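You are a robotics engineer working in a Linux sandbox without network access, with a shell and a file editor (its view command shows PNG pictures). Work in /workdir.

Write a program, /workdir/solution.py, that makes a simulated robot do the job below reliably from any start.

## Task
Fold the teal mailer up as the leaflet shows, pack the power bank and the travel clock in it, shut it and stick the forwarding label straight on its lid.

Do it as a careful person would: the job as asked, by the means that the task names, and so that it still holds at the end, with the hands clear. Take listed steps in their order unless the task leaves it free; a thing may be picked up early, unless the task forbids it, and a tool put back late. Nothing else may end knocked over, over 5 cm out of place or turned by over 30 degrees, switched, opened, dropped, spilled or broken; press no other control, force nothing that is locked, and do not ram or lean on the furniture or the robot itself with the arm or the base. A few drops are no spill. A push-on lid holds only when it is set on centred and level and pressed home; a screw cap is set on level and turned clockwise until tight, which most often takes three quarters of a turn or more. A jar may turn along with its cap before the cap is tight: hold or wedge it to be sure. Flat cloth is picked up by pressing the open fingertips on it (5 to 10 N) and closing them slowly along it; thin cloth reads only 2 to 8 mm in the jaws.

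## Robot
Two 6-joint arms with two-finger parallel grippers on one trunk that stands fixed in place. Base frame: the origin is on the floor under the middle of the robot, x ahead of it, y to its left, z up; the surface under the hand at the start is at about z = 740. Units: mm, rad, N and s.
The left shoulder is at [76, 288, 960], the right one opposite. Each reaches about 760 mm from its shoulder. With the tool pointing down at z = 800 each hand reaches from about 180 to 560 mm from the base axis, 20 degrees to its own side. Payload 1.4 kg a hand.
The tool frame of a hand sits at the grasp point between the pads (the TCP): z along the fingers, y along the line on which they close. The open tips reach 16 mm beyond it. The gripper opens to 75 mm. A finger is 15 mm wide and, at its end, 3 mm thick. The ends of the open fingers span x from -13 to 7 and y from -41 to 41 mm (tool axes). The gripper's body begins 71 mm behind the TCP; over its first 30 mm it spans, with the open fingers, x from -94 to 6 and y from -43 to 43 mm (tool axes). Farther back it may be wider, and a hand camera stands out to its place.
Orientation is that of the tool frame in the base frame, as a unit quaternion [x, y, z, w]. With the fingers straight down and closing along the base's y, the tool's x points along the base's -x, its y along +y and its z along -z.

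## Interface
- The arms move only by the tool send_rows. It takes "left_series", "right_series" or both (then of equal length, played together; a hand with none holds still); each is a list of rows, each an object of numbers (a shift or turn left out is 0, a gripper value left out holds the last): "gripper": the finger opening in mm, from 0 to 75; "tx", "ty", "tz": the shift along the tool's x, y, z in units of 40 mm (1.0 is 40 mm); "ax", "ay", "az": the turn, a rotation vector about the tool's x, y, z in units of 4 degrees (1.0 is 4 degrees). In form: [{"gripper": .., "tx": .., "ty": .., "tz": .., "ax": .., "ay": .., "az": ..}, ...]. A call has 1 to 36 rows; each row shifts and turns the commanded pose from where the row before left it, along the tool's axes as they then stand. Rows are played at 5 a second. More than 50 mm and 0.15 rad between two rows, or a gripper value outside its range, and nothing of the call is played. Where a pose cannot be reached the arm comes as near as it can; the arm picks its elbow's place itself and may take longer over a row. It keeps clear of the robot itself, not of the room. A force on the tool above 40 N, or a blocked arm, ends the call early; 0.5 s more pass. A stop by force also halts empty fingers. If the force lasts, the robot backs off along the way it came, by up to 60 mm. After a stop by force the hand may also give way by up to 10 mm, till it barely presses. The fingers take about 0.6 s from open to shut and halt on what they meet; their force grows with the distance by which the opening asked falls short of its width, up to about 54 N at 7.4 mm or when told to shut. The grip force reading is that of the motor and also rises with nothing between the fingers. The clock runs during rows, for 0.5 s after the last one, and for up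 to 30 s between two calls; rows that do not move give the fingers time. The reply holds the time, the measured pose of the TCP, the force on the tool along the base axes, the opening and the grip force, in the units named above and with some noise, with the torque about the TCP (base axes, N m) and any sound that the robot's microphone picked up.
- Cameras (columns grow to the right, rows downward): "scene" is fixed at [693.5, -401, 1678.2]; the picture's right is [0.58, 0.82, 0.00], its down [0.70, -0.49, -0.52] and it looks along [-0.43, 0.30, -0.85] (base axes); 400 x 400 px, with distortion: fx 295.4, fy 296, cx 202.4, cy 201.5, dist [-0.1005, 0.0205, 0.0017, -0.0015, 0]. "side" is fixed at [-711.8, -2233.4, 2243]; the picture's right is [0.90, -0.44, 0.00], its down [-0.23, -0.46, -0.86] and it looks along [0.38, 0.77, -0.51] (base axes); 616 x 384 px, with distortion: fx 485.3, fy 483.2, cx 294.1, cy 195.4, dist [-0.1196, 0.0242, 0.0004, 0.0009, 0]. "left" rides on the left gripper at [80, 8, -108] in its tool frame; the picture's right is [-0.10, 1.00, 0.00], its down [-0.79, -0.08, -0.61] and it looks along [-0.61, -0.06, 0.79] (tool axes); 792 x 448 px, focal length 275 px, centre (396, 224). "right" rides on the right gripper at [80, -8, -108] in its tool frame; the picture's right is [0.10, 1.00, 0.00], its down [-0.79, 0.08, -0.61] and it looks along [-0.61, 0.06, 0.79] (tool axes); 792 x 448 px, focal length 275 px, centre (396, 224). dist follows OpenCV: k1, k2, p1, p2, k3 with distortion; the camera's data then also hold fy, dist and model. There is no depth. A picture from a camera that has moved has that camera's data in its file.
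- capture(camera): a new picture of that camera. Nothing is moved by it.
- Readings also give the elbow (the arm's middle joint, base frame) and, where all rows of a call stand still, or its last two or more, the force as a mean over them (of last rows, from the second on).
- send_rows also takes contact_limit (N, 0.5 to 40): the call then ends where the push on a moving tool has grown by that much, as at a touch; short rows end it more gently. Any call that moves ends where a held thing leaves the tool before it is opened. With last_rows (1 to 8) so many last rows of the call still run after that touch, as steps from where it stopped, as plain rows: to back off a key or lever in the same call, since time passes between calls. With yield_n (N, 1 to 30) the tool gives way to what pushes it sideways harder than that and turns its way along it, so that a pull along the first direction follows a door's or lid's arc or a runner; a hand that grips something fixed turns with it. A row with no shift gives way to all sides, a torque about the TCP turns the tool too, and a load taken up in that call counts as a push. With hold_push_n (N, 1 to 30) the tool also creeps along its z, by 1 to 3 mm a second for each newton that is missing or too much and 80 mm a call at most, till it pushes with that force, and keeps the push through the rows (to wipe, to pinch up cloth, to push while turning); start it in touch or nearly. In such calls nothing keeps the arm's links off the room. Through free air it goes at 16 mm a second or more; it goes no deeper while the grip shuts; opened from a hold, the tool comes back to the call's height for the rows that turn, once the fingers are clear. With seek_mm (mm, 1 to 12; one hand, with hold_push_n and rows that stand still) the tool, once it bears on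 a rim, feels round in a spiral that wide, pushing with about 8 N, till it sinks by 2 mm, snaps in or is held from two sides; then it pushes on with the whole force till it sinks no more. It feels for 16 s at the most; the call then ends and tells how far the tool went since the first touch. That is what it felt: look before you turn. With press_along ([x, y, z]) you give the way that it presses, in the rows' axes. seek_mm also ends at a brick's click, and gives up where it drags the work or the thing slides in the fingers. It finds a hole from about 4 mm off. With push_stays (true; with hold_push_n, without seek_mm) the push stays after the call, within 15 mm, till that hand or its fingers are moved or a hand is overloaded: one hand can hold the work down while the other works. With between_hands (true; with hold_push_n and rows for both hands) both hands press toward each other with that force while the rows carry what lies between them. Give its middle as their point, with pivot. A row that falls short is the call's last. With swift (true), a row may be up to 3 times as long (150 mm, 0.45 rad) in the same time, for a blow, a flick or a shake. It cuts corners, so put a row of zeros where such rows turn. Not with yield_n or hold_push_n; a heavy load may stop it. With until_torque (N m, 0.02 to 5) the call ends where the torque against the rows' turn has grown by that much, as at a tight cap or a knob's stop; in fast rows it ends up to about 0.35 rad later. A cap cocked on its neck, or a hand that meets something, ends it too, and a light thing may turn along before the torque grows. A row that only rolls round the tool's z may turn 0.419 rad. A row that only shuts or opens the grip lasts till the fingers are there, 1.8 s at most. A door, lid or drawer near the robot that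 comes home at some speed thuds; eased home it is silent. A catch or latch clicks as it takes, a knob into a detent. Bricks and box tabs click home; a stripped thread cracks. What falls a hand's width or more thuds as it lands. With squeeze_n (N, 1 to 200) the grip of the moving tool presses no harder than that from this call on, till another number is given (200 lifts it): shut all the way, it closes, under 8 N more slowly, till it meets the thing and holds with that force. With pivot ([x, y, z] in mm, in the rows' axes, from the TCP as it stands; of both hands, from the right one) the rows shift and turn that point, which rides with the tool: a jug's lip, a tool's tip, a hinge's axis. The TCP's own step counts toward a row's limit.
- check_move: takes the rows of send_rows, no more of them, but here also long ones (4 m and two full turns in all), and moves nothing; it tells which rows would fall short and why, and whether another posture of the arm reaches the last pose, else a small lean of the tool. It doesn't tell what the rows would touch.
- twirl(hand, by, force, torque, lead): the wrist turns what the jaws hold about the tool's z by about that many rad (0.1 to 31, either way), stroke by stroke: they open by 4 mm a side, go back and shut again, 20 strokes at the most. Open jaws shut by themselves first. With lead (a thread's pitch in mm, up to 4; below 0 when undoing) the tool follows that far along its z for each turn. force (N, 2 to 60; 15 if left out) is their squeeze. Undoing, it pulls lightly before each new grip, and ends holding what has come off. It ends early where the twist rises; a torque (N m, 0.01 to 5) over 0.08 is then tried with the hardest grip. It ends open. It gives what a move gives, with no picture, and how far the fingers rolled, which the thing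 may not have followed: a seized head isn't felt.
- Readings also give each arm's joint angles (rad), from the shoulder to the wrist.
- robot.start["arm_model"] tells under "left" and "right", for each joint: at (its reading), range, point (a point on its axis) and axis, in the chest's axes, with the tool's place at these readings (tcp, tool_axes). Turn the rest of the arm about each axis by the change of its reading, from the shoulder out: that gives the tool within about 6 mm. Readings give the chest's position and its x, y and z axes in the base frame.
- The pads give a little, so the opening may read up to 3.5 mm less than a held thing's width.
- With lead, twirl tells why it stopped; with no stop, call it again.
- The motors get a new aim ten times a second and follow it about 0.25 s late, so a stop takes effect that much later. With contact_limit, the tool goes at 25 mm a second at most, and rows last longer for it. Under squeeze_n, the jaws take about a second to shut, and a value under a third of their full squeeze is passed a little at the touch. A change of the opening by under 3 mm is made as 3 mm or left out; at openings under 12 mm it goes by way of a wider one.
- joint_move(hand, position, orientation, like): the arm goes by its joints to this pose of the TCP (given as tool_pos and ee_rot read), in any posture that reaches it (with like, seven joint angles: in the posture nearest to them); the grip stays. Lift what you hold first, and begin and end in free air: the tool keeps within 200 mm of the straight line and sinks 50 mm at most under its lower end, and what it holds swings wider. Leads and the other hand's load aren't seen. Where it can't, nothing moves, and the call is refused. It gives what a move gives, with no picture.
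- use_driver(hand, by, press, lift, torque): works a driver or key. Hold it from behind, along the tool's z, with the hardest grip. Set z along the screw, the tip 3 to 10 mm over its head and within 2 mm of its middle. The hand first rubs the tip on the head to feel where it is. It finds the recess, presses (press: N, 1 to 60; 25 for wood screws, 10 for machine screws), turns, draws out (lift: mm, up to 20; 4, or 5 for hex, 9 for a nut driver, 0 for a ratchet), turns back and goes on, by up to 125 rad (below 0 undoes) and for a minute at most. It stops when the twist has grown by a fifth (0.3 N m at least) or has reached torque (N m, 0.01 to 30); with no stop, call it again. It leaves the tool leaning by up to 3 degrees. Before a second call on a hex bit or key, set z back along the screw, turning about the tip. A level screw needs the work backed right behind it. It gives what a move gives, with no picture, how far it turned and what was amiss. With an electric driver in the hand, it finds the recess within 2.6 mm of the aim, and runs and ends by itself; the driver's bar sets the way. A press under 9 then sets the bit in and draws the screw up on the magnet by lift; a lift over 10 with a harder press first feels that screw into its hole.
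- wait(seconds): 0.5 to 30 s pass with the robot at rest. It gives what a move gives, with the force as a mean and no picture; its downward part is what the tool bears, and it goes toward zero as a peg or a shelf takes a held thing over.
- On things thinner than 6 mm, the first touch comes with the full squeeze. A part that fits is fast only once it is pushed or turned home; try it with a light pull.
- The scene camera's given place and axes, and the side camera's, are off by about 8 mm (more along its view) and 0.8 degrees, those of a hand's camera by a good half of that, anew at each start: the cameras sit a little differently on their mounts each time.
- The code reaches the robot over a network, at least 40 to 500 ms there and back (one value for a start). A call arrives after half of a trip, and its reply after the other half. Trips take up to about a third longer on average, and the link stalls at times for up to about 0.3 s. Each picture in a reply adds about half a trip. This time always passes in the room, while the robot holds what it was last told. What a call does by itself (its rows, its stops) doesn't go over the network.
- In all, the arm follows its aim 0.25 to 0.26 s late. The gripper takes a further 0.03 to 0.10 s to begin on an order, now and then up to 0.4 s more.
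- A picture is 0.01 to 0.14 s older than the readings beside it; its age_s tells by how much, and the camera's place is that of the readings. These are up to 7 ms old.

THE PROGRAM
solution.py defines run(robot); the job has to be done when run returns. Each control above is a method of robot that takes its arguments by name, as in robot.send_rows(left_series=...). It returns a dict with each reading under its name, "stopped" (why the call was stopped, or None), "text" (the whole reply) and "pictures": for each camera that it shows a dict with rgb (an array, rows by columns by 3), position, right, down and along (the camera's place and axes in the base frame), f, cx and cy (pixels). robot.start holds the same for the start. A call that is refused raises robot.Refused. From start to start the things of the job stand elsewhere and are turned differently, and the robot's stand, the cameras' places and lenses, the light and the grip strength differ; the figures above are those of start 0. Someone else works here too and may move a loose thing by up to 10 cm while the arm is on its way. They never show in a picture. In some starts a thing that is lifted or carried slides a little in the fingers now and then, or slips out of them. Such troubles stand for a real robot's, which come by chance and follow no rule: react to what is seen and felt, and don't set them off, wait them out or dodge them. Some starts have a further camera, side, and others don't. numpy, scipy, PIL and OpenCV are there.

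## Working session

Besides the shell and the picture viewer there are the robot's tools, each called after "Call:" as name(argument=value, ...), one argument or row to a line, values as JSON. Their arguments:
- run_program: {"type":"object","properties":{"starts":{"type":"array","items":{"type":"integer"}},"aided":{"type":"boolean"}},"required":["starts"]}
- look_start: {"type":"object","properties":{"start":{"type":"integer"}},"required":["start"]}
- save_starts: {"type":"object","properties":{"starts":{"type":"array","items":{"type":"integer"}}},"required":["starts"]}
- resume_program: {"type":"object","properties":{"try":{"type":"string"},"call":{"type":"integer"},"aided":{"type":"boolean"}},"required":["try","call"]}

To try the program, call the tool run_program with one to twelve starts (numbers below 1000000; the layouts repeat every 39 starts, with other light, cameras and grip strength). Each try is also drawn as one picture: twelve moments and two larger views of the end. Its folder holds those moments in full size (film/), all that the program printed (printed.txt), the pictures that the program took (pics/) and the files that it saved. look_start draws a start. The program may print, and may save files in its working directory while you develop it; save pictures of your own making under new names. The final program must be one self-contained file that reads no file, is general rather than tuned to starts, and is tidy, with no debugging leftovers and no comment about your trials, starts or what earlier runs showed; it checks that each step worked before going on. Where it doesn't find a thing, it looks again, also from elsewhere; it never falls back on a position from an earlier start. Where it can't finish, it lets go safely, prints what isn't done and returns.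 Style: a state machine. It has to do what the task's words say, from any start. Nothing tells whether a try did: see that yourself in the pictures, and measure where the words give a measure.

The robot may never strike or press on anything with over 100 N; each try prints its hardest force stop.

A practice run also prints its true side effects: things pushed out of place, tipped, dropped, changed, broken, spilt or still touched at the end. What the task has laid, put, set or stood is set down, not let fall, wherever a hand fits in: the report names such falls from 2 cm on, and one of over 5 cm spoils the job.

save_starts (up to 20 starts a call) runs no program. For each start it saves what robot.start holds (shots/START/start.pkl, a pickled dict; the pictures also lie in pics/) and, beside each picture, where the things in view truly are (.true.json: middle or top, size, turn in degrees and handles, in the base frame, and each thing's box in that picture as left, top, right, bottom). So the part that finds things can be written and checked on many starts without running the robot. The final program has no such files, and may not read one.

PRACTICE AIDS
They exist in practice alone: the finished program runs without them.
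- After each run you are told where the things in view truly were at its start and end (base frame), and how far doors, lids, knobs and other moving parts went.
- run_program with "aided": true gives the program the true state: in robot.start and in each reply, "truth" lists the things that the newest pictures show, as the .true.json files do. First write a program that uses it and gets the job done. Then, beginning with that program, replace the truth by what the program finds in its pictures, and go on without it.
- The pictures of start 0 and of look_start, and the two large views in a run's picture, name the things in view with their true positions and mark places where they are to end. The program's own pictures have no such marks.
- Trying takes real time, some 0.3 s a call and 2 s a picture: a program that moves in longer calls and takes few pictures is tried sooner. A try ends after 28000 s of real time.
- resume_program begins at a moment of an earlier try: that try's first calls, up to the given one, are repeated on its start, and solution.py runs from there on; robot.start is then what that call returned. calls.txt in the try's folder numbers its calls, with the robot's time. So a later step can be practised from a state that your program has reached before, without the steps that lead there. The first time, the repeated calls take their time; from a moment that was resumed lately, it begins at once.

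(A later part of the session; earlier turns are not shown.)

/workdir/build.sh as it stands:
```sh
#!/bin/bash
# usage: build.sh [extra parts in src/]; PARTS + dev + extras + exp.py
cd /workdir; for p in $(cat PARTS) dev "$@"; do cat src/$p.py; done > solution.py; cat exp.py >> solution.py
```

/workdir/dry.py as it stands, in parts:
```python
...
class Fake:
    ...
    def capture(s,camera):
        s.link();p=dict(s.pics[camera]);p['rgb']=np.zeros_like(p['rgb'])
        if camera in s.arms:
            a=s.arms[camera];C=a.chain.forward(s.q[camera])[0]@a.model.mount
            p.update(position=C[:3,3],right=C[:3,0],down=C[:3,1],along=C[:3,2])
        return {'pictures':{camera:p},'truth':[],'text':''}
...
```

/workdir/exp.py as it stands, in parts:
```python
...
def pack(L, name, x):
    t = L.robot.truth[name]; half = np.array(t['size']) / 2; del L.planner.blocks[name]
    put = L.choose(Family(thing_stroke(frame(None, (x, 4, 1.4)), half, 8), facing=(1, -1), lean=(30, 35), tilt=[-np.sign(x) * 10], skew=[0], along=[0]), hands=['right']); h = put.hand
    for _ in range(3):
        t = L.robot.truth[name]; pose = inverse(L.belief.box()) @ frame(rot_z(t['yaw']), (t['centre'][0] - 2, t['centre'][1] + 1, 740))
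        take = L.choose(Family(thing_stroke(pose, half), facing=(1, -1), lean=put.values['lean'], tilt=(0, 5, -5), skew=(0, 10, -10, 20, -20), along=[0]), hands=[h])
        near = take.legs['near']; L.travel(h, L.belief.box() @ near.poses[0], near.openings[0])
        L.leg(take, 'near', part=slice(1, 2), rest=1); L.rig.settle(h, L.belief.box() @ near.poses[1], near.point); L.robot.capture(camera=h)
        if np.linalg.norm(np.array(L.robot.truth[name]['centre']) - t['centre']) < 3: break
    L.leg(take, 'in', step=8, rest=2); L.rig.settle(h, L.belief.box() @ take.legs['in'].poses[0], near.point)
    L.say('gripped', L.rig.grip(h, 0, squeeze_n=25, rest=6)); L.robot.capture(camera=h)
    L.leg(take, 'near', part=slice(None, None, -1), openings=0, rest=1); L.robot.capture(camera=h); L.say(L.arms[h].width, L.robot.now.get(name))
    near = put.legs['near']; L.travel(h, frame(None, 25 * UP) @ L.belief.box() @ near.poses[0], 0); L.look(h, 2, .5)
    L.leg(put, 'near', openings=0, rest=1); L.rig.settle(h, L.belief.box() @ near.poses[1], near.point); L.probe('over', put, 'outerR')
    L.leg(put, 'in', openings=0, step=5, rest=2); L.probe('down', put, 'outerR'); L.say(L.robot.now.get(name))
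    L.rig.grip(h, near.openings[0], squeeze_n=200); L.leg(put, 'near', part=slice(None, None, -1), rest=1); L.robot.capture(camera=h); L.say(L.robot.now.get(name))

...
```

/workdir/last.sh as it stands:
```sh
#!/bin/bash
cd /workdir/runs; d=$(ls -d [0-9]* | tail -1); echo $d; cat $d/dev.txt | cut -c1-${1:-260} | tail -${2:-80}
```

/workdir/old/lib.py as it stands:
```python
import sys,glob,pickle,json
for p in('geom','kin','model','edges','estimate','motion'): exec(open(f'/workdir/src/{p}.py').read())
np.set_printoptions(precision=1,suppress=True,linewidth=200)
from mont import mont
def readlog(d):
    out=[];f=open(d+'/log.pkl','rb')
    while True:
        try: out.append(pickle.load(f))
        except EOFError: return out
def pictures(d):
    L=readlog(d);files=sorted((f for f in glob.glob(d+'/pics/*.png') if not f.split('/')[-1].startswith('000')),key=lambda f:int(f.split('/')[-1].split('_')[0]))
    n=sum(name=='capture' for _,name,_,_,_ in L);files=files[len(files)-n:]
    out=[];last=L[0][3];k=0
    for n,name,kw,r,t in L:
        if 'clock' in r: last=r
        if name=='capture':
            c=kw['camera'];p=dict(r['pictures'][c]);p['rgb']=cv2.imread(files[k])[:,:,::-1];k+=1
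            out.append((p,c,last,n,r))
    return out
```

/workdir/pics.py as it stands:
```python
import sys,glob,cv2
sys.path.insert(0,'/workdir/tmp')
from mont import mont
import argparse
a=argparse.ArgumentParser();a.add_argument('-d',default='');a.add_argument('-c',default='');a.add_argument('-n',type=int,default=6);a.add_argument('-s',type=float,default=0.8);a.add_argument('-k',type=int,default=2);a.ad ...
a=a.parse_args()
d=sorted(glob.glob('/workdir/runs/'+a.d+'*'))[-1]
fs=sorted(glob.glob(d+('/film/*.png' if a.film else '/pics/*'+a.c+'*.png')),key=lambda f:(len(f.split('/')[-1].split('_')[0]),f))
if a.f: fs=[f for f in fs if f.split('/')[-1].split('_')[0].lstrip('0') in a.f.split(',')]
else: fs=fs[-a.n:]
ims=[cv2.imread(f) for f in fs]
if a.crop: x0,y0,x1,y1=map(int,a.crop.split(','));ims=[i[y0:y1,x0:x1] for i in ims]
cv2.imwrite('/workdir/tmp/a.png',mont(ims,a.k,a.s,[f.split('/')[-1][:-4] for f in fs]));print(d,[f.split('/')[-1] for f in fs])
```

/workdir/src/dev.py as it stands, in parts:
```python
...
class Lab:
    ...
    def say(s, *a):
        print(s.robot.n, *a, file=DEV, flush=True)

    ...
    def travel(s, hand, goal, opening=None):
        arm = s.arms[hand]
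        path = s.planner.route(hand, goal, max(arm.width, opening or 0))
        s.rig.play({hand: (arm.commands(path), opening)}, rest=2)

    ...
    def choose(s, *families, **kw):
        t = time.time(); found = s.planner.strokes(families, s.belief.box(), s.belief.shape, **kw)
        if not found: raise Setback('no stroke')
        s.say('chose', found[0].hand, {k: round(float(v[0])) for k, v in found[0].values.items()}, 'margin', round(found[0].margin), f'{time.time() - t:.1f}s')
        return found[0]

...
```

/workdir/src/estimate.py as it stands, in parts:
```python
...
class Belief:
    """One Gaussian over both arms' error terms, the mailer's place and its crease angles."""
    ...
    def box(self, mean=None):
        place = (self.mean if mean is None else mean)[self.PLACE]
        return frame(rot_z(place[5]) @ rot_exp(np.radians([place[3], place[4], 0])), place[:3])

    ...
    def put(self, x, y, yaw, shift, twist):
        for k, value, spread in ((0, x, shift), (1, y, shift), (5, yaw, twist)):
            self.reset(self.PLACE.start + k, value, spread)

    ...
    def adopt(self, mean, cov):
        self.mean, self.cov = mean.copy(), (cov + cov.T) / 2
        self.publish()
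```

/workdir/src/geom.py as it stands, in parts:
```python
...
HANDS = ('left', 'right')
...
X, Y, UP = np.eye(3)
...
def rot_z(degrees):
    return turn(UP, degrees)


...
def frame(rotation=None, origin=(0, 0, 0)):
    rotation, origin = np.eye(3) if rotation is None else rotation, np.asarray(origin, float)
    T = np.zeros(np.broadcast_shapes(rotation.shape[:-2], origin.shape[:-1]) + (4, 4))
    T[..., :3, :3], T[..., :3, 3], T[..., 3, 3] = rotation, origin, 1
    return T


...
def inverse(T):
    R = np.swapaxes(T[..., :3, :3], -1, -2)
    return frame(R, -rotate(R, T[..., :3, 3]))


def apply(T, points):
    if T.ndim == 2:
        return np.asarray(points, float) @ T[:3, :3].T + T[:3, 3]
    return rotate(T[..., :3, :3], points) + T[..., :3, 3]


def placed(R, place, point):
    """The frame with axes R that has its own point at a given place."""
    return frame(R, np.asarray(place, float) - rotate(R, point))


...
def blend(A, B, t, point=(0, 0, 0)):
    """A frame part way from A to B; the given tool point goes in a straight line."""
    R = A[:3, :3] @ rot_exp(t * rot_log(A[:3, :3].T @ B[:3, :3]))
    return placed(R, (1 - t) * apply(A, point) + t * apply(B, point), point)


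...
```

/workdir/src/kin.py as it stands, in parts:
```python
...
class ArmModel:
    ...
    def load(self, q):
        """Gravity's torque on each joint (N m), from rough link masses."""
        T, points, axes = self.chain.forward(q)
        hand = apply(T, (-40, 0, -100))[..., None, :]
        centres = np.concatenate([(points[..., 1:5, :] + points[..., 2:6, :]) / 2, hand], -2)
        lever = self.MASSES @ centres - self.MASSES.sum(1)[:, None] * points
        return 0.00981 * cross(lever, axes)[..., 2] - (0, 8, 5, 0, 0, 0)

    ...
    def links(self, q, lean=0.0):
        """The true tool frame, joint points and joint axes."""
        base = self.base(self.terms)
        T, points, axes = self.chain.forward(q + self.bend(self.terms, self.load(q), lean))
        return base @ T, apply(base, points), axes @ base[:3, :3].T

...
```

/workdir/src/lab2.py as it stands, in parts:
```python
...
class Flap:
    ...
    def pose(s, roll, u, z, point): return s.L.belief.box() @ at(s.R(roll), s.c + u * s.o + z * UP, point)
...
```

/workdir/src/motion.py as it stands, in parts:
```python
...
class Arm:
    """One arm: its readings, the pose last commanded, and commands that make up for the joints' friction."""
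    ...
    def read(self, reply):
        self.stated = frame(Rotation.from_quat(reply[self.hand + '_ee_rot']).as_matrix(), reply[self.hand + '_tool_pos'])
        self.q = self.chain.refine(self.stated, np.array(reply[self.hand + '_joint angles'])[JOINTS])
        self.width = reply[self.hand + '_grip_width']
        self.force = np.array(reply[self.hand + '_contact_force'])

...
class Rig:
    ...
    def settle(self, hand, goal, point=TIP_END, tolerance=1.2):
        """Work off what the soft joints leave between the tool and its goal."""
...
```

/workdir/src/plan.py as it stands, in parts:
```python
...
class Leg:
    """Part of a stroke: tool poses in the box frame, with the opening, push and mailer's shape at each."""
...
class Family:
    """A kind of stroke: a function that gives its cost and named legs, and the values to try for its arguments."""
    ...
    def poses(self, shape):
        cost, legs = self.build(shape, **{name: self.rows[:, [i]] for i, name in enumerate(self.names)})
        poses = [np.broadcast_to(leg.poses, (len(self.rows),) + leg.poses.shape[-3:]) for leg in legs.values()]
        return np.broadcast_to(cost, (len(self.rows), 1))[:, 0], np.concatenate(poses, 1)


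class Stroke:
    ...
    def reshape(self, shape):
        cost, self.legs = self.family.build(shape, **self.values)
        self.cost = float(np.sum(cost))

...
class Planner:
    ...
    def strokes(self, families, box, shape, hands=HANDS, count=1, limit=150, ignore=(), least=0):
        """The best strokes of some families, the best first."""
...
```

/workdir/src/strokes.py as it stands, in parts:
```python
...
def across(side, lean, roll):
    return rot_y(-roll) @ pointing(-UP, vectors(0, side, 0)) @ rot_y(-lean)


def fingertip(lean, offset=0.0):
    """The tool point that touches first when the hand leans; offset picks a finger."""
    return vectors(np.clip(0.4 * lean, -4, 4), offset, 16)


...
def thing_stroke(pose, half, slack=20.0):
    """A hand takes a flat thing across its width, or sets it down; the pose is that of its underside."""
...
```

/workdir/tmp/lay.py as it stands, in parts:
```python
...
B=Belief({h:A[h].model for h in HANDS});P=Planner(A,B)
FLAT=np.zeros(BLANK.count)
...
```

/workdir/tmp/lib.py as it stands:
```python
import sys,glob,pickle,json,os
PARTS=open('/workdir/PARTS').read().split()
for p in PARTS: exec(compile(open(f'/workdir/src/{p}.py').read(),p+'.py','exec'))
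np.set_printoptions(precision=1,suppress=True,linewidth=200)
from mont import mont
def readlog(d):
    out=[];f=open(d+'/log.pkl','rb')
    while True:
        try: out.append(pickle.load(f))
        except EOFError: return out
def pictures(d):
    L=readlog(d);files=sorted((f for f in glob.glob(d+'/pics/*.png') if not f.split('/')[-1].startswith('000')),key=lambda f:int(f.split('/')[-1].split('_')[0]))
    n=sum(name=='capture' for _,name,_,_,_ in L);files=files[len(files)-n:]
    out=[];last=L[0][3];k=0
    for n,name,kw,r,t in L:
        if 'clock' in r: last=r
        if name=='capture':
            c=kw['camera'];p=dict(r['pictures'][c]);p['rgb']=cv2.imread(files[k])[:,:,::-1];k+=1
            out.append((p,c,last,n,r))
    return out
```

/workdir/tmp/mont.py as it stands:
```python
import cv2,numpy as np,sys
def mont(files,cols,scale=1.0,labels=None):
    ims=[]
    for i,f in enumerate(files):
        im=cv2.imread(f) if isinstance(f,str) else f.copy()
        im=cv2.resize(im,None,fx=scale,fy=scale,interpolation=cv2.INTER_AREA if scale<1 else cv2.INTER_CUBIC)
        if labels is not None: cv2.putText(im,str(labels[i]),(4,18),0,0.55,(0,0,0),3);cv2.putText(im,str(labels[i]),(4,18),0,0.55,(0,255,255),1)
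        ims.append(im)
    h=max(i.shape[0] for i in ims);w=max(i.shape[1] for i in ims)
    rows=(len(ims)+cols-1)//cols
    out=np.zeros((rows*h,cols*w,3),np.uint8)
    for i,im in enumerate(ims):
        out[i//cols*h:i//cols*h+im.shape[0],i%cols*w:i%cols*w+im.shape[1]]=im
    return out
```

Call:
resume_program(
  try="070_start34",
  call=476,
  aided=true,
)

```text
start 34: the program ran to its end; ended at 940 s after 6 calls; force stops 0; side effects: none; picture: runs/072_start34/film.png
truly, at the start (base frame, mm): teal mailer middle [417.0, -26.0, 741.0], turned -120.0 degrees; power bank middle [588.0, -297.0, 748.0], turned -177.0 degrees; teal mailer inside top [420.0, -28.0, 743.0], turned -120.0 degrees; travel clock middle [507.0, -442.0, 749.0], turned -10.0 degrees; forwarding label middle [557.0, 295.0, 815.0], turned -127.0 degrees; teal mailer right inner wall middle [323.0, -190.0, 741.0], turned to 0.0 degrees (shut 90.0, open 0.0); teal mailer right wall top middle [340.0, -161.0, 741.0], turned to -0.0 degrees (shut 90.0, open 0.0); teal mailer right outer wall middle [357.0, -130.0, 741.0], turned to -0.0 degrees (shut 90.0, open 0.0); teal mailer right front ear middle [287.0, -78.0, 741.0], turned to -0.0 degrees (shut 90.0, open 0.0); teal mailer front wall middle [341.0, 17.0, 741.0], turned to 0.0 degrees (shut 90.0, open 0.0); teal mailer right back ear middle [437.0, -165.0, 741.0], turned to -0.0 degrees (shut 90.0, open 0.0); teal mailer left front ear middle [396.0, 112.0, 741.0], turned to -0.0 degrees (shut 90.0, open 0.0); teal mailer left outer wall middle [477.0, 78.0, 741.0], turned to -0.0 degrees (shut 90.0, open 0.0); teal mailer back wall middle [493.0, -70.0, 741.0], turned to -0.0 degrees (shut 90.0,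 open 0.0); teal mailer right lid wing middle [519.0, -200.0, 741.0], turned to 0.0 degrees (shut 90.0, open 0.0); teal mailer left wall top middle [494.0, 108.0, 741.0], turned to -0.0 degrees (shut 90.0, open 0.0)
truly, at the end (base frame, mm): teal mailer middle [428.0, 16.0, 741.0], turned -92.0 degrees; power bank middle [633.0, -256.0, 748.0], turned -177.0 degrees; teal mailer inside top [432.0, 16.0, 743.0], turned -92.0 degrees; travel clock middle [507.0, -442.0, 749.0], turned -10.0 degrees; forwarding label middle [557.0, 295.0, 815.0], turned -127.0 degrees; teal mailer right lid wing middle [482.0, -86.0, 860.0], turned to 1.2 degrees (shut 90.0, open 0.0); teal mailer right outer wall middle [425.0, -72.0, 773.0], turned to 89.6 degrees (shut 90.0, open 0.0); teal mailer right wall top middle [425.0, -69.0, 804.0], turned to 93.6 degrees (shut 90.0, open 0.0); teal mailer right inner wall middle [425.0, -65.0, 773.0], turned to 85.7 degrees (shut 90.0, open 0.0); teal mailer back wall middle [484.0, 15.0, 773.0], turned to 89.3 degrees (shut 90.0, open 0.0); teal mailer lid middle [485.0, 15.0, 859.0], turned to 0.5 degrees (shut 90.0, open 0.0); teal mailer left wall top middle [430.0, 101.0, 805.0], turned to 80.9 degrees (shut 90.0, open 0.0); teal mailer left lid wing middle [487.0, 115.0, 860.0], turned to 0.7 degrees (shut 90.0, open 0.0); teal mailer left outer wall middle [430.0, 105.0, 773.0], turned to 89.6 degrees (shut 90.0, open 0.0); teal mailer left inner wall middle [430.0, 98.0, 775.0], turned to 98.4 degrees (shut 90.0, open 0.0); teal mailer tuck flap middle [486.0, 15.0, 942.0], turned to -1.1 degrees (shut 90.0, open 0.0)
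truly, parts that move: teal mailer right inner wall turns from 90 (shut) to 0 (open) degrees: 0 at the start, 0 to 85.7 on the way, 85.7 at the end; teal mailer right wall top turns from 90 (shut) to 0 (open) degrees: -0 at the start, -0 to 93.6 on the way, 93.6 at the end; teal mailer right outer wall turns from 90 (shut) to 0 (open) degrees: -0 at the start, -0 to 89.6 on the way, 89.6 at the end; teal mailer right front ear turns from 90 (shut) to 0 (open) degrees: -0 at the start, -0 to -0 on the way, -0 at the end; teal mailer front wall turns from 90 (shut) to 0 (open) degrees: 0 at the start, 0 to 89.3 on the way, 89.3 at the end; teal mailer right back ear turns from 90 (shut) to 0 (open) degrees: -0 at the start, -0 to -0 on the way, -0 at the end; teal mailer left front ear turns from 90 (shut) to 0 (open) degrees: -0 at the start, -0 to -0 on the way, -0 at the end; teal mailer left outer wall turns from 90 (shut) to 0 (open) degrees: -0 at the start, -0 to 89.6 on the way, 89.6 at the end
```

```bash
cd /workdir; ./last.sh 220 50; python3 pics.py -c right -n 8 -s 0.6
```

```text
072_start34
476 chose right {'facing': -1, 'lean': 35, 'tilt': 10, 'skew': 0, 'along': 0} margin 11 0.0s
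476 chose right {'facing': 1, 'lean': 35, 'tilt': 5, 'skew': -20, 'along': 0} margin 14 0.0s
Traceback (most recent call last):
  File "solution.py", line 1615, in run
    try: trial(robot)
  File "solution.py", line 1672, in trial
    pack(L, 'power bank', -30); pack(L, 'travel clock', 27); L.home('right'); L.look('right', 2, .5); L.state('packed')
  File "solution.py", line 1658, in pack
    take = L.choose(Family(thing_stroke(pose, half), facing=(1, -1), lean=put.values['lean'], tilt=(0, 5, -5), skew=(0, 10, -10, 20, -20), along=[0]), hands=[h])
  File "solution.py", line 1485, in choose
    if not found: raise Setback('no stroke')
<run_path>.Setback: no stroke

/workdir/runs/072_start34 ['543_right.png', '549_right.png']
```

View /workdir/tmp/a.png

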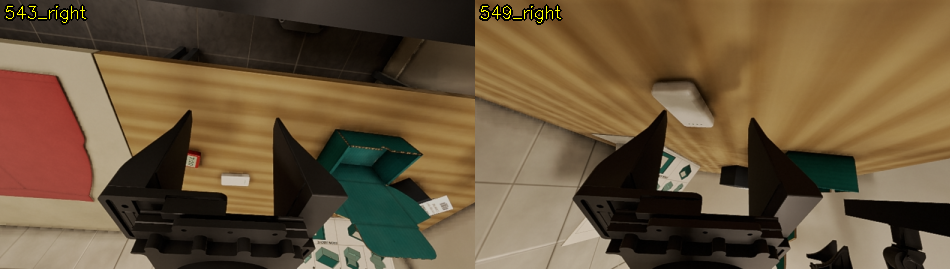

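```bash
cd /workdir; cat >> src/strokes.py <<'E'


def coax_stroke(pose, half, goal, push=6.0):
    """Both fingertips press on a flat thing and slide it to another pose."""
    def build(shape, facing, lean):
        grip = placed(rot_z(facing) @ across(1, lean, 0), (0, 0, 2 * half[2]), fingertip(lean))

        def leg(poses, heights, press=0.0):
            return Leg(frame(None, np.reshape(heights, (-1, 1)) * UP) @ poses @ grip, 26.0, shape, fingertip(lean), press=press)
        return 0.05 * np.abs(lean - 15), {
            'near': leg(pose, [60, 14]), 'press': leg(pose, [-1, -1, -1], push * np.array([0, 0.5, 1])),
            'slide': leg(np.array([blend(pose, goal, t) for t in (0.33, 0.67, 1)]), -1, push),
            'leave': leg(goal, [-1, 50])}
    return build
E
python3 - <<'E'
s=open('exp.py').read()
s=s.replace('''        take = L.choose(Family(thing_stroke(pose, half), facing=(1, -1), lean=put.values['lean'], tilt=(0, 5, -5), skew=(0, 10, -10, 20, -20), along=[0]), hands=[h])
''','''        try: take = L.choose(Family(thing_stroke(pose, half), facing=(1, -1), lean=put.values['lean'], tilt=(0, 5, -5), skew=(0, 10, -10), along=[0]), hands=[h])
        except Setback:
            goal = inverse(L.belief.box()) @ frame(rot_z(t['yaw'] + 35), (t['centre'][0] - 120, t['centre'][1] - 30, 740))
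            c = L.choose(Family(coax_stroke(pose, half, goal), facing=range(0, 360, 15), lean=(0, 15, 30, 45, 60)), hands=[h])
            near = c.legs['near']; L.travel(h, L.belief.box() @ near.poses[0], near.openings[0]); L.leg(c, 'near', part=slice(1, 2), rest=1); L.rig.settle(h, L.belief.box() @ near.poses[1], near.point); L.robot.capture(camera=h)
            if np.linalg.norm(np.array(L.robot.truth[name]['centre']) - t['centre']) > 3: continue
            L.leg(c, 'press', step=5, rest=2); L.leg(c, 'slide', step=10, rest=2); L.leg(c, 'leave'); L.robot.capture(camera=h); L.say(t, L.robot.truth[name]); continue
''').replace("for _ in range(3):\n        t = L.robot.truth[name]; pose","for _ in range(5):\n        t = L.robot.truth[name]; pose")
open('exp.py','w').write(s)
E
./build.sh; python3 dry.py 34
```

```text
476 chose right {'facing': -1, 'lean': 35, 'tilt': 10, 'skew': 0, 'along': 0} margin 11 0.0s
476 chose right {'facing': -1, 'lean': 35, 'tilt': 5, 'skew': 10, 'along': 0} margin 10 0.0s
502 chose right {'facing': -1, 'lean': 35, 'tilt': -10, 'skew': 0, 'along': 0} margin 12 0.0s
502 chose right {'facing': 1, 'lean': 35, 'tilt': 0, 'skew': 0, 'along': 0} margin 16 0.0s
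dry done, clock 88
```

Call:
resume_program(
  try="070_start34",
  call=476,
  aided=true,
)

```text
start 34: the program ran to its end; ended at 955 s after 14 calls; force stops 1, the hardest at 40 N; side effects: none; picture: runs/073_start34/film.png
truly, at the start (base frame, mm): teal mailer middle [417.0, -26.0, 741.0], turned -120.0 degrees; power bank middle [588.0, -297.0, 748.0], turned -177.0 degrees; teal mailer inside top [420.0, -28.0, 743.0], turned -120.0 degrees; travel clock middle [507.0, -442.0, 749.0], turned -10.0 degrees; forwarding label middle [557.0, 295.0, 815.0], turned -127.0 degrees; teal mailer right inner wall middle [323.0, -190.0, 741.0], turned to 0.0 degrees (shut 90.0, open 0.0); teal mailer right wall top middle [340.0, -161.0, 741.0], turned to -0.0 degrees (shut 90.0, open 0.0); teal mailer right outer wall middle [357.0, -130.0, 741.0], turned to -0.0 degrees (shut 90.0, open 0.0); teal mailer right front ear middle [287.0, -78.0, 741.0], turned to -0.0 degrees (shut 90.0, open 0.0); teal mailer front wall middle [341.0, 17.0, 741.0], turned to 0.0 degrees (shut 90.0, open 0.0); teal mailer right back ear middle [437.0, -165.0, 741.0], turned to -0.0 degrees (shut 90.0, open 0.0); teal mailer left front ear middle [396.0, 112.0, 741.0], turned to -0.0 degrees (shut 90.0, open 0.0); teal mailer left outer wall middle [477.0, 78.0, 741.0], turned to -0.0 degrees (shut 90.0, open 0.0); teal mailer back wall middle [493.0, -70.0, 741.0], turned to -0.0 degrees (shut 90.0, open 0.0); teal mailer right lid wing middle [519.0, -200.0, 741.0], turned to 0.0 degrees (shut 90.0, open 0.0); teal mailer left wall top middle [494.0, 108.0, 741.0], turned to -0.0 degrees (shut 90.0, open 0.0)
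truly, at the end (base frame, mm): teal mailer middle [428.0, 16.0, 741.0], turned -92.0 degrees; power bank middle [633.0, -256.0, 748.0], turned -177.0 degrees; teal mailer inside top [432.0, 16.0, 743.0], turned -92.0 degrees; travel clock middle [507.0, -442.0, 749.0], turned -10.0 degrees; forwarding label middle [557.0, 295.0, 815.0], turned -127.0 degrees; teal mailer right lid wing middle [482.0, -86.0, 860.0], turned to 1.2 degrees (shut 90.0, open 0.0); teal mailer right outer wall middle [425.0, -72.0, 773.0], turned to 89.6 degrees (shut 90.0, open 0.0); teal mailer right inner wall middle [425.0, -65.0, 773.0], turned to 85.7 degrees (shut 90.0, open 0.0); teal mailer right wall top middle [425.0, -69.0, 804.0], turned to 93.6 degrees (shut 90.0, open 0.0); teal mailer back wall middle [484.0, 15.0, 773.0], turned to 89.3 degrees (shut 90.0, open 0.0); teal mailer lid middle [485.0, 15.0, 859.0], turned to 0.5 degrees (shut 90.0, open 0.0); teal mailer left wall top middle [430.0, 101.0, 805.0], turned to 80.9 degrees (shut 90.0, open 0.0); teal mailer tuck flap middle [486.0, 15.0, 942.0], turned to -1.1 degrees (shut 90.0, open 0.0); teal mailer left lid wing middle [487.0, 115.0, 860.0], turned to 0.7 degrees (shut 90.0, open 0.0); teal mailer front wall middle [371.0, 18.0, 773.0], turned to 89.3 degrees (shut 90.0, open 0.0); teal mailer left outer wall middle [430.0, 105.0, 773.0], turned to 89.6 degrees (shut 90.0, open 0.0)
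truly, parts that move: teal mailer right inner wall turns from 90 (shut) to 0 (open) degrees: 0 at the start, 0 to 85.7 on the way, 85.7 at the end; teal mailer right wall top turns from 90 (shut) to 0 (open) degrees: -0 at the start, -0 to 93.6 on the way, 93.6 at the end; teal mailer right outer wall turns from 90 (shut) to 0 (open) degrees: -0 at the start, -0 to 89.6 on the way, 89.6 at the end; teal mailer right front ear turns from 90 (shut) to 0 (open) degrees: -0 at the start, -0 to -0 on the way, -0 at the end; teal mailer front wall turns from 90 (shut) to 0 (open) degrees: 0 at the start, 0 to 89.3 on the way, 89.3 at the end; teal mailer right back ear turns from 90 (shut) to 0 (open) degrees: -0 at the start, -0 to -0 on the way, -0 at the end; teal mailer left front ear turns from 90 (shut) to 0 (open) degrees: -0 at the start, -0 to -0 on the way, -0 at the end; teal mailer left outer wall turns from 90 (shut) to 0 (open) degrees: -0 at the start, -0 to 89.6 on the way, 89.6 at the end
```

```bash
cd /workdir; ./last.sh 260 50; python3 pics.py -c right -n 8 -s 0.6
```

```text
073_start34
476 chose right {'facing': -1, 'lean': 35, 'tilt': 10, 'skew': 0, 'along': 0} margin 11 0.0s
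476 chose right {'facing': -1, 'lean': 35, 'tilt': 5, 'skew': 10, 'along': 0} margin 10 0.0s
482 chose right {'facing': 225, 'lean': 45} margin 20 0.0s
   !! 490 stopped in row 7 (right hand): the force on the tool passed its limit at 40 N (the readings are from after the stop); the commanded pose is now the measured one
2, .5); L.state('packed')
  File "solution.py", line 1678, in pack
    L.leg(c, 'press', step=5, rest=2); L.leg(c, 'slide', step=10, rest=2); L.leg(c, 'leave'); L.robot.capture(camera=h); L.say(t, L.robot.truth[name]); continue
  File "solution.py", line 1461, in leg
    return s.rig.move(stroke.hand, box @ leg.poses[part], leg.openings[part] if openings is None else openings, rotate(box[:3, :3], leg.forces[part]), leg.point, **kw)
  File "solution.py", line 871, in move
    return self.play({hand: self.along(hand, goals, openings, forces, point, step, angle)}, **options)
  File "solution.py", line 854, in play
    raise Setback(f"a move ended early: {reply['stopped'] or 'it fell short'}")
<run_path>.Setback: a move ended early: stopped in row 7 (right hand): the force on the tool passed its limit at 40 N (the readings are from after the stop); the commanded pose is now the measured one

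/workdir/runs/073_start34 ['543_right.png', '549_right.png', '555_right.png']
```

View /workdir/tmp/a.png

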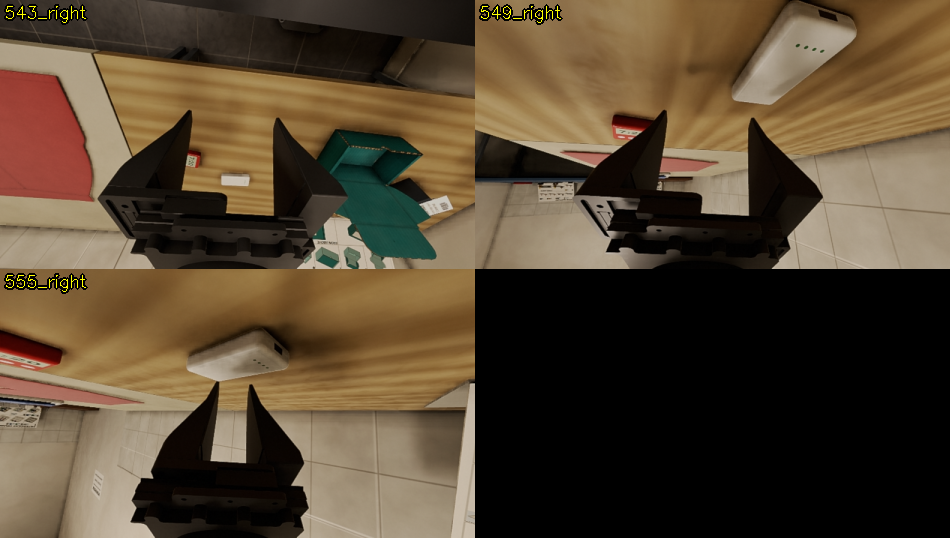

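```bash
cd /workdir/tmp; cat > tr.py <<'E'
from lay import *
d=sorted(glob.glob('/workdir/runs/'+sys.argv[1]+'*'))[-1];h=sys.argv[2];ck=pickle.load(open(sys.argv[3],'rb'))
A={k:Arm(k,ck['start']) for k in HANDS};B=Belief({k:A[k].model for k in HANDS});B.adopt(ck['mean'],ck['cov'])
for n,name,kw,r,t in readlog(d)[1:]:
    if name=='capture' or not int(sys.argv[4])<=n<=int(sys.argv[5]): continue
    A[h].read(r);T=A[h].model.links(A[h].q)[0];print(n,len(kw.get(h+'_series',[])),apply(T,(4,0,16)),T[:3,2].round(2),A[h].force,A[h].width,np.degrees(A[h].q).round())
E
python3 tr.py 073 right ../runs/070_start34/ck_rolledL.pkl 483 491
```

```text
483 10 [ 628.7 -254.4  809.3] [ 0.5 -0.5 -0.7] [ 7.8  2.2 -1.9] 26.4 [ 12.  56.  64.  30. 124.  41.]
484 4 [ 630.3 -254.6  771.5] [ 0.5 -0.5 -0.7] [0.1 0.8 1.9] 26.4 [ 12.  59.  66.  24. 124.  41.]
485 3 [ 629.3 -254.7  766.7] [ 0.5 -0.5 -0.7] [ 5.7  2.  -1. ] 26.4 [ 12.  59.  68.  22. 124.  41.]
486 3 [ 630.7 -254.2  769.8] [ 0.5 -0.5 -0.7] [ 2.7  1.  -2.4] 26.4 [ 12.  59.  68.  23. 124.  41.]
487 3 [ 630.  -254.7  769.5] [ 0.5 -0.5 -0.7] [ 7.7  2.6 -1.8] 26.4 [ 12.  59.  68.  23. 124.  41.]
489 7 [ 628.  -254.8  754.8] [ 0.5 -0.5 -0.7] [-2.   0.1  8.1] 26.2 [ 12.  60.  69.  21. 124.  41.]
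490 16 [ 581.3 -267.8  746.4] [ 0.6 -0.3 -0.7] [-4.4 -1.7  1.5] 26.4 [ 10.  48.  96.  -1. 116.  28.]
```

View /workdir/runs/073_start34/film.png

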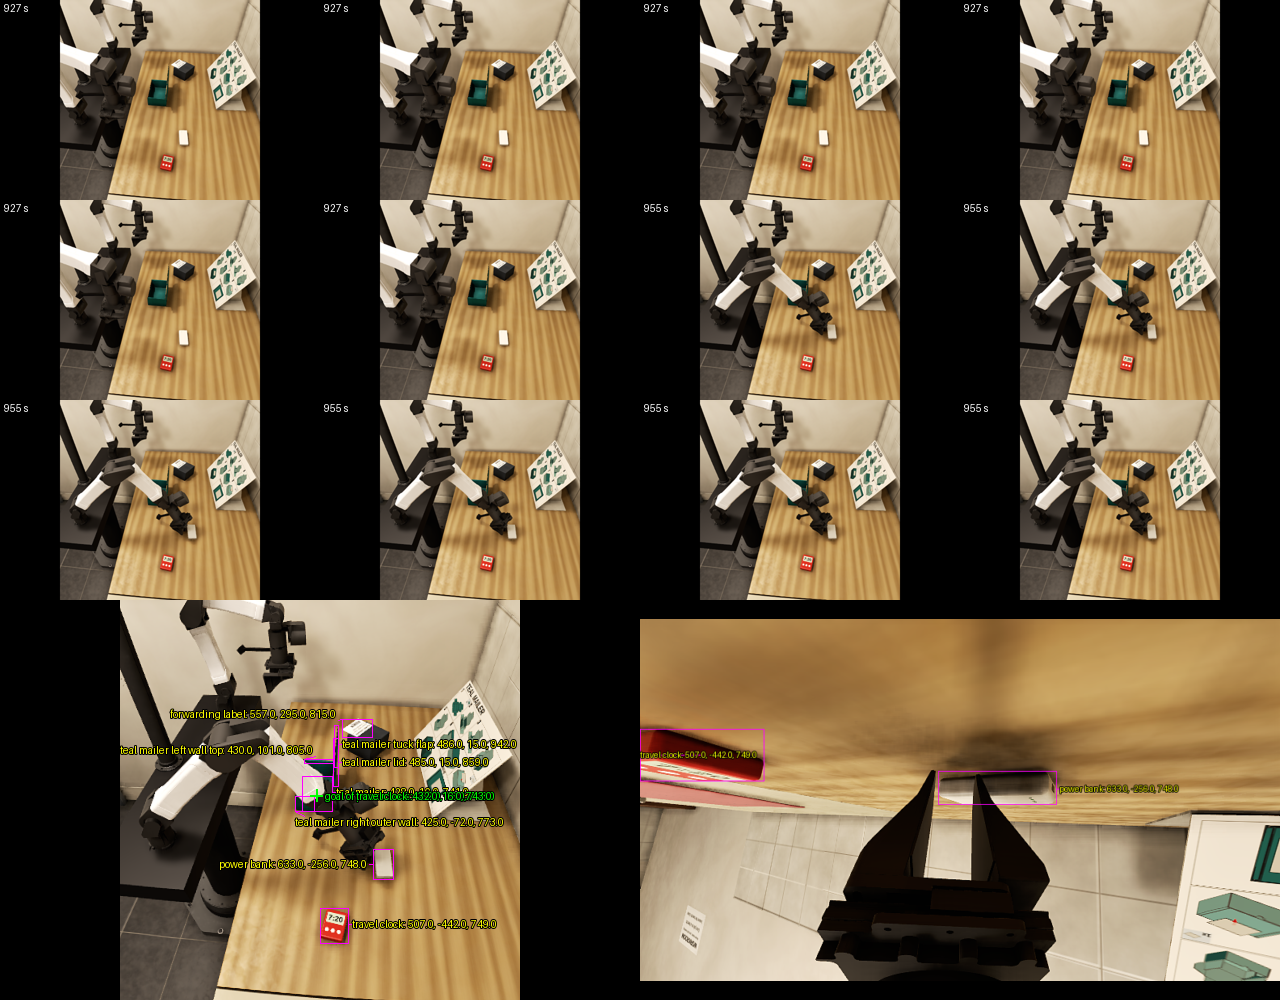

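```bash
cd /workdir
python3 - <<'E'
s=open('/workdir/src/strokes.py').read()
s=s[:s.index('\n\ndef coax_stroke')]
open('/workdir/src/strokes.py','w').write(s)
E
cat > tmp/items2.py <<'E'
from lay import *
FAR=box(3000,0,0)
for half,skews in (((23,44,8.5),(0,15,-15,28,-28)),((27,36,9),(0,10,-10,18,-18))):
  print('off-radial',list(range(0,180,15)))
  for r in (130,170,480,540,580,620,660,700,740):
    line=f'{r}'
    for off in range(0,180,15):
        pose=inverse(FAR)@frame(rot_z(off-90),(60+r,-300,740))
        s=P.strokes([Family(thing_stroke(pose,np.array(half)),facing=(1,-1),lean=(-45,-30,-15,0,15,25,35,45,55,62),tilt=(0,-5,5,-10,10),skew=skews,along=(0,-15,15))],FAR,FLAT,['right'])
        line+='     .   ' if not s else ' {:3.0f}/{:3.0f}/{:2.0f}'.format(*[s[0].values[k][0] for k in('lean','skew')],abs(s[0].values['tilt'][0]))[:10]
    print(line)
E
cd tmp; python3 items2.py
```

```text
off-radial [0, 15, 30, 45, 60, 75, 90, 105, 120, 135, 150, 165]
130 -15/  0/  -15/  0/  -15/-15/  -30/-15/      .        .        .        .        .    -30/ 15/  -15/ 15/  -15/  0/ 
170 -15/  0/  -15/  0/  -15/  0/  -15/  0/  -15/  0/  -30/  0/   25/  0/1 -30/  0/  -15/  0/  -15/  0/  -15/  0/  -15/  0/ 
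480  25/  0/   25/  0/   25/  0/   25/  0/   25/  0/   25/  0/   15/  0/   25/  0/   25/  0/   25/  0/   25/  0/   25/  0/ 
540  25/  0/   25/  0/   35/  0/   35/  0/   45/  0/   45/-15/   45/ 28/   45/ 15/   45/  0/   35/  0/   35/  0/   25/  0/ 
580  35/  0/   35/  0/   45/  0/   45/  0/   45/-15/   45/-28/   45/ 28/1  45/ 28/   45/ 15/   45/  0/   45/  0/   35/  0/ 
620  45/  0/   45/  0/   45/  0/   45/-15/   45/-28/   45/-28/1  45/-28/1  45/ 28/1  45/ 28/   45/ 15/   45/  0/   45/  0/ 
660  45/  0/   45/  0/   45/  0/1  45/-15/1  45/-28/1     .        .        .     45/ 28/1  45/ 15/1  45/  0/1  45/  0/ 
700     .        .        .        .        .        .        .        .        .        .        .        .   
740     .        .        .        .        .        .        .        .        .        .        .        .   
off-radial [0, 15, 30, 45, 60, 75, 90, 105, 120, 135, 150, 165]
130 -15/  0/  -15/  0/  -15/-18/  -15/-18/      .        .        .        .        .    -15/ 18/  -15/ 18/  -15/  0/ 
170 -15/  0/  -15/  0/  -15/  0/  -15/  0/  -30/  0/  -30/  0/   15/  0/1 -30/  0/  -30/  0/  -15/  0/  -15/  0/  -15/  0/ 
480  25/  0/   25/  0/   25/  0/   25/  0/   25/  0/   25/  0/   15/  0/   25/  0/   25/  0/   25/  0/   25/  0/   25/  0/ 
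540  25/  0/   25/  0/   35/  0/   35/  0/   45/  0/   45/-10/   45/ 18/   45/ 10/   45/  0/   35/  0/   35/  0/   25/  0/ 
580  35/  0/   35/  0/   45/  0/   45/  0/   45/-10/   45/-18/   45/-18/1  45/ 18/   45/ 10/   45/  0/   45/  0/   35/  0/ 
620  45/  0/   45/  0/   45/  0/   45/-18/   45/-18/1  45/-18/1     .     45/ 18/1  45/ 18/1  45/ 18/   45/  0/   45/  0/ 
660  45/  0/   45/  0/   45/  0/1  45/-18/1     .        .        .        .        .     45/ 18/1  45/  0/1  45/  0/ 
700     .        .        .        .        .        .        .        .        .        .        .        .   
740     .        .        .        .        .        .        .        .        .        .        .        .   
```

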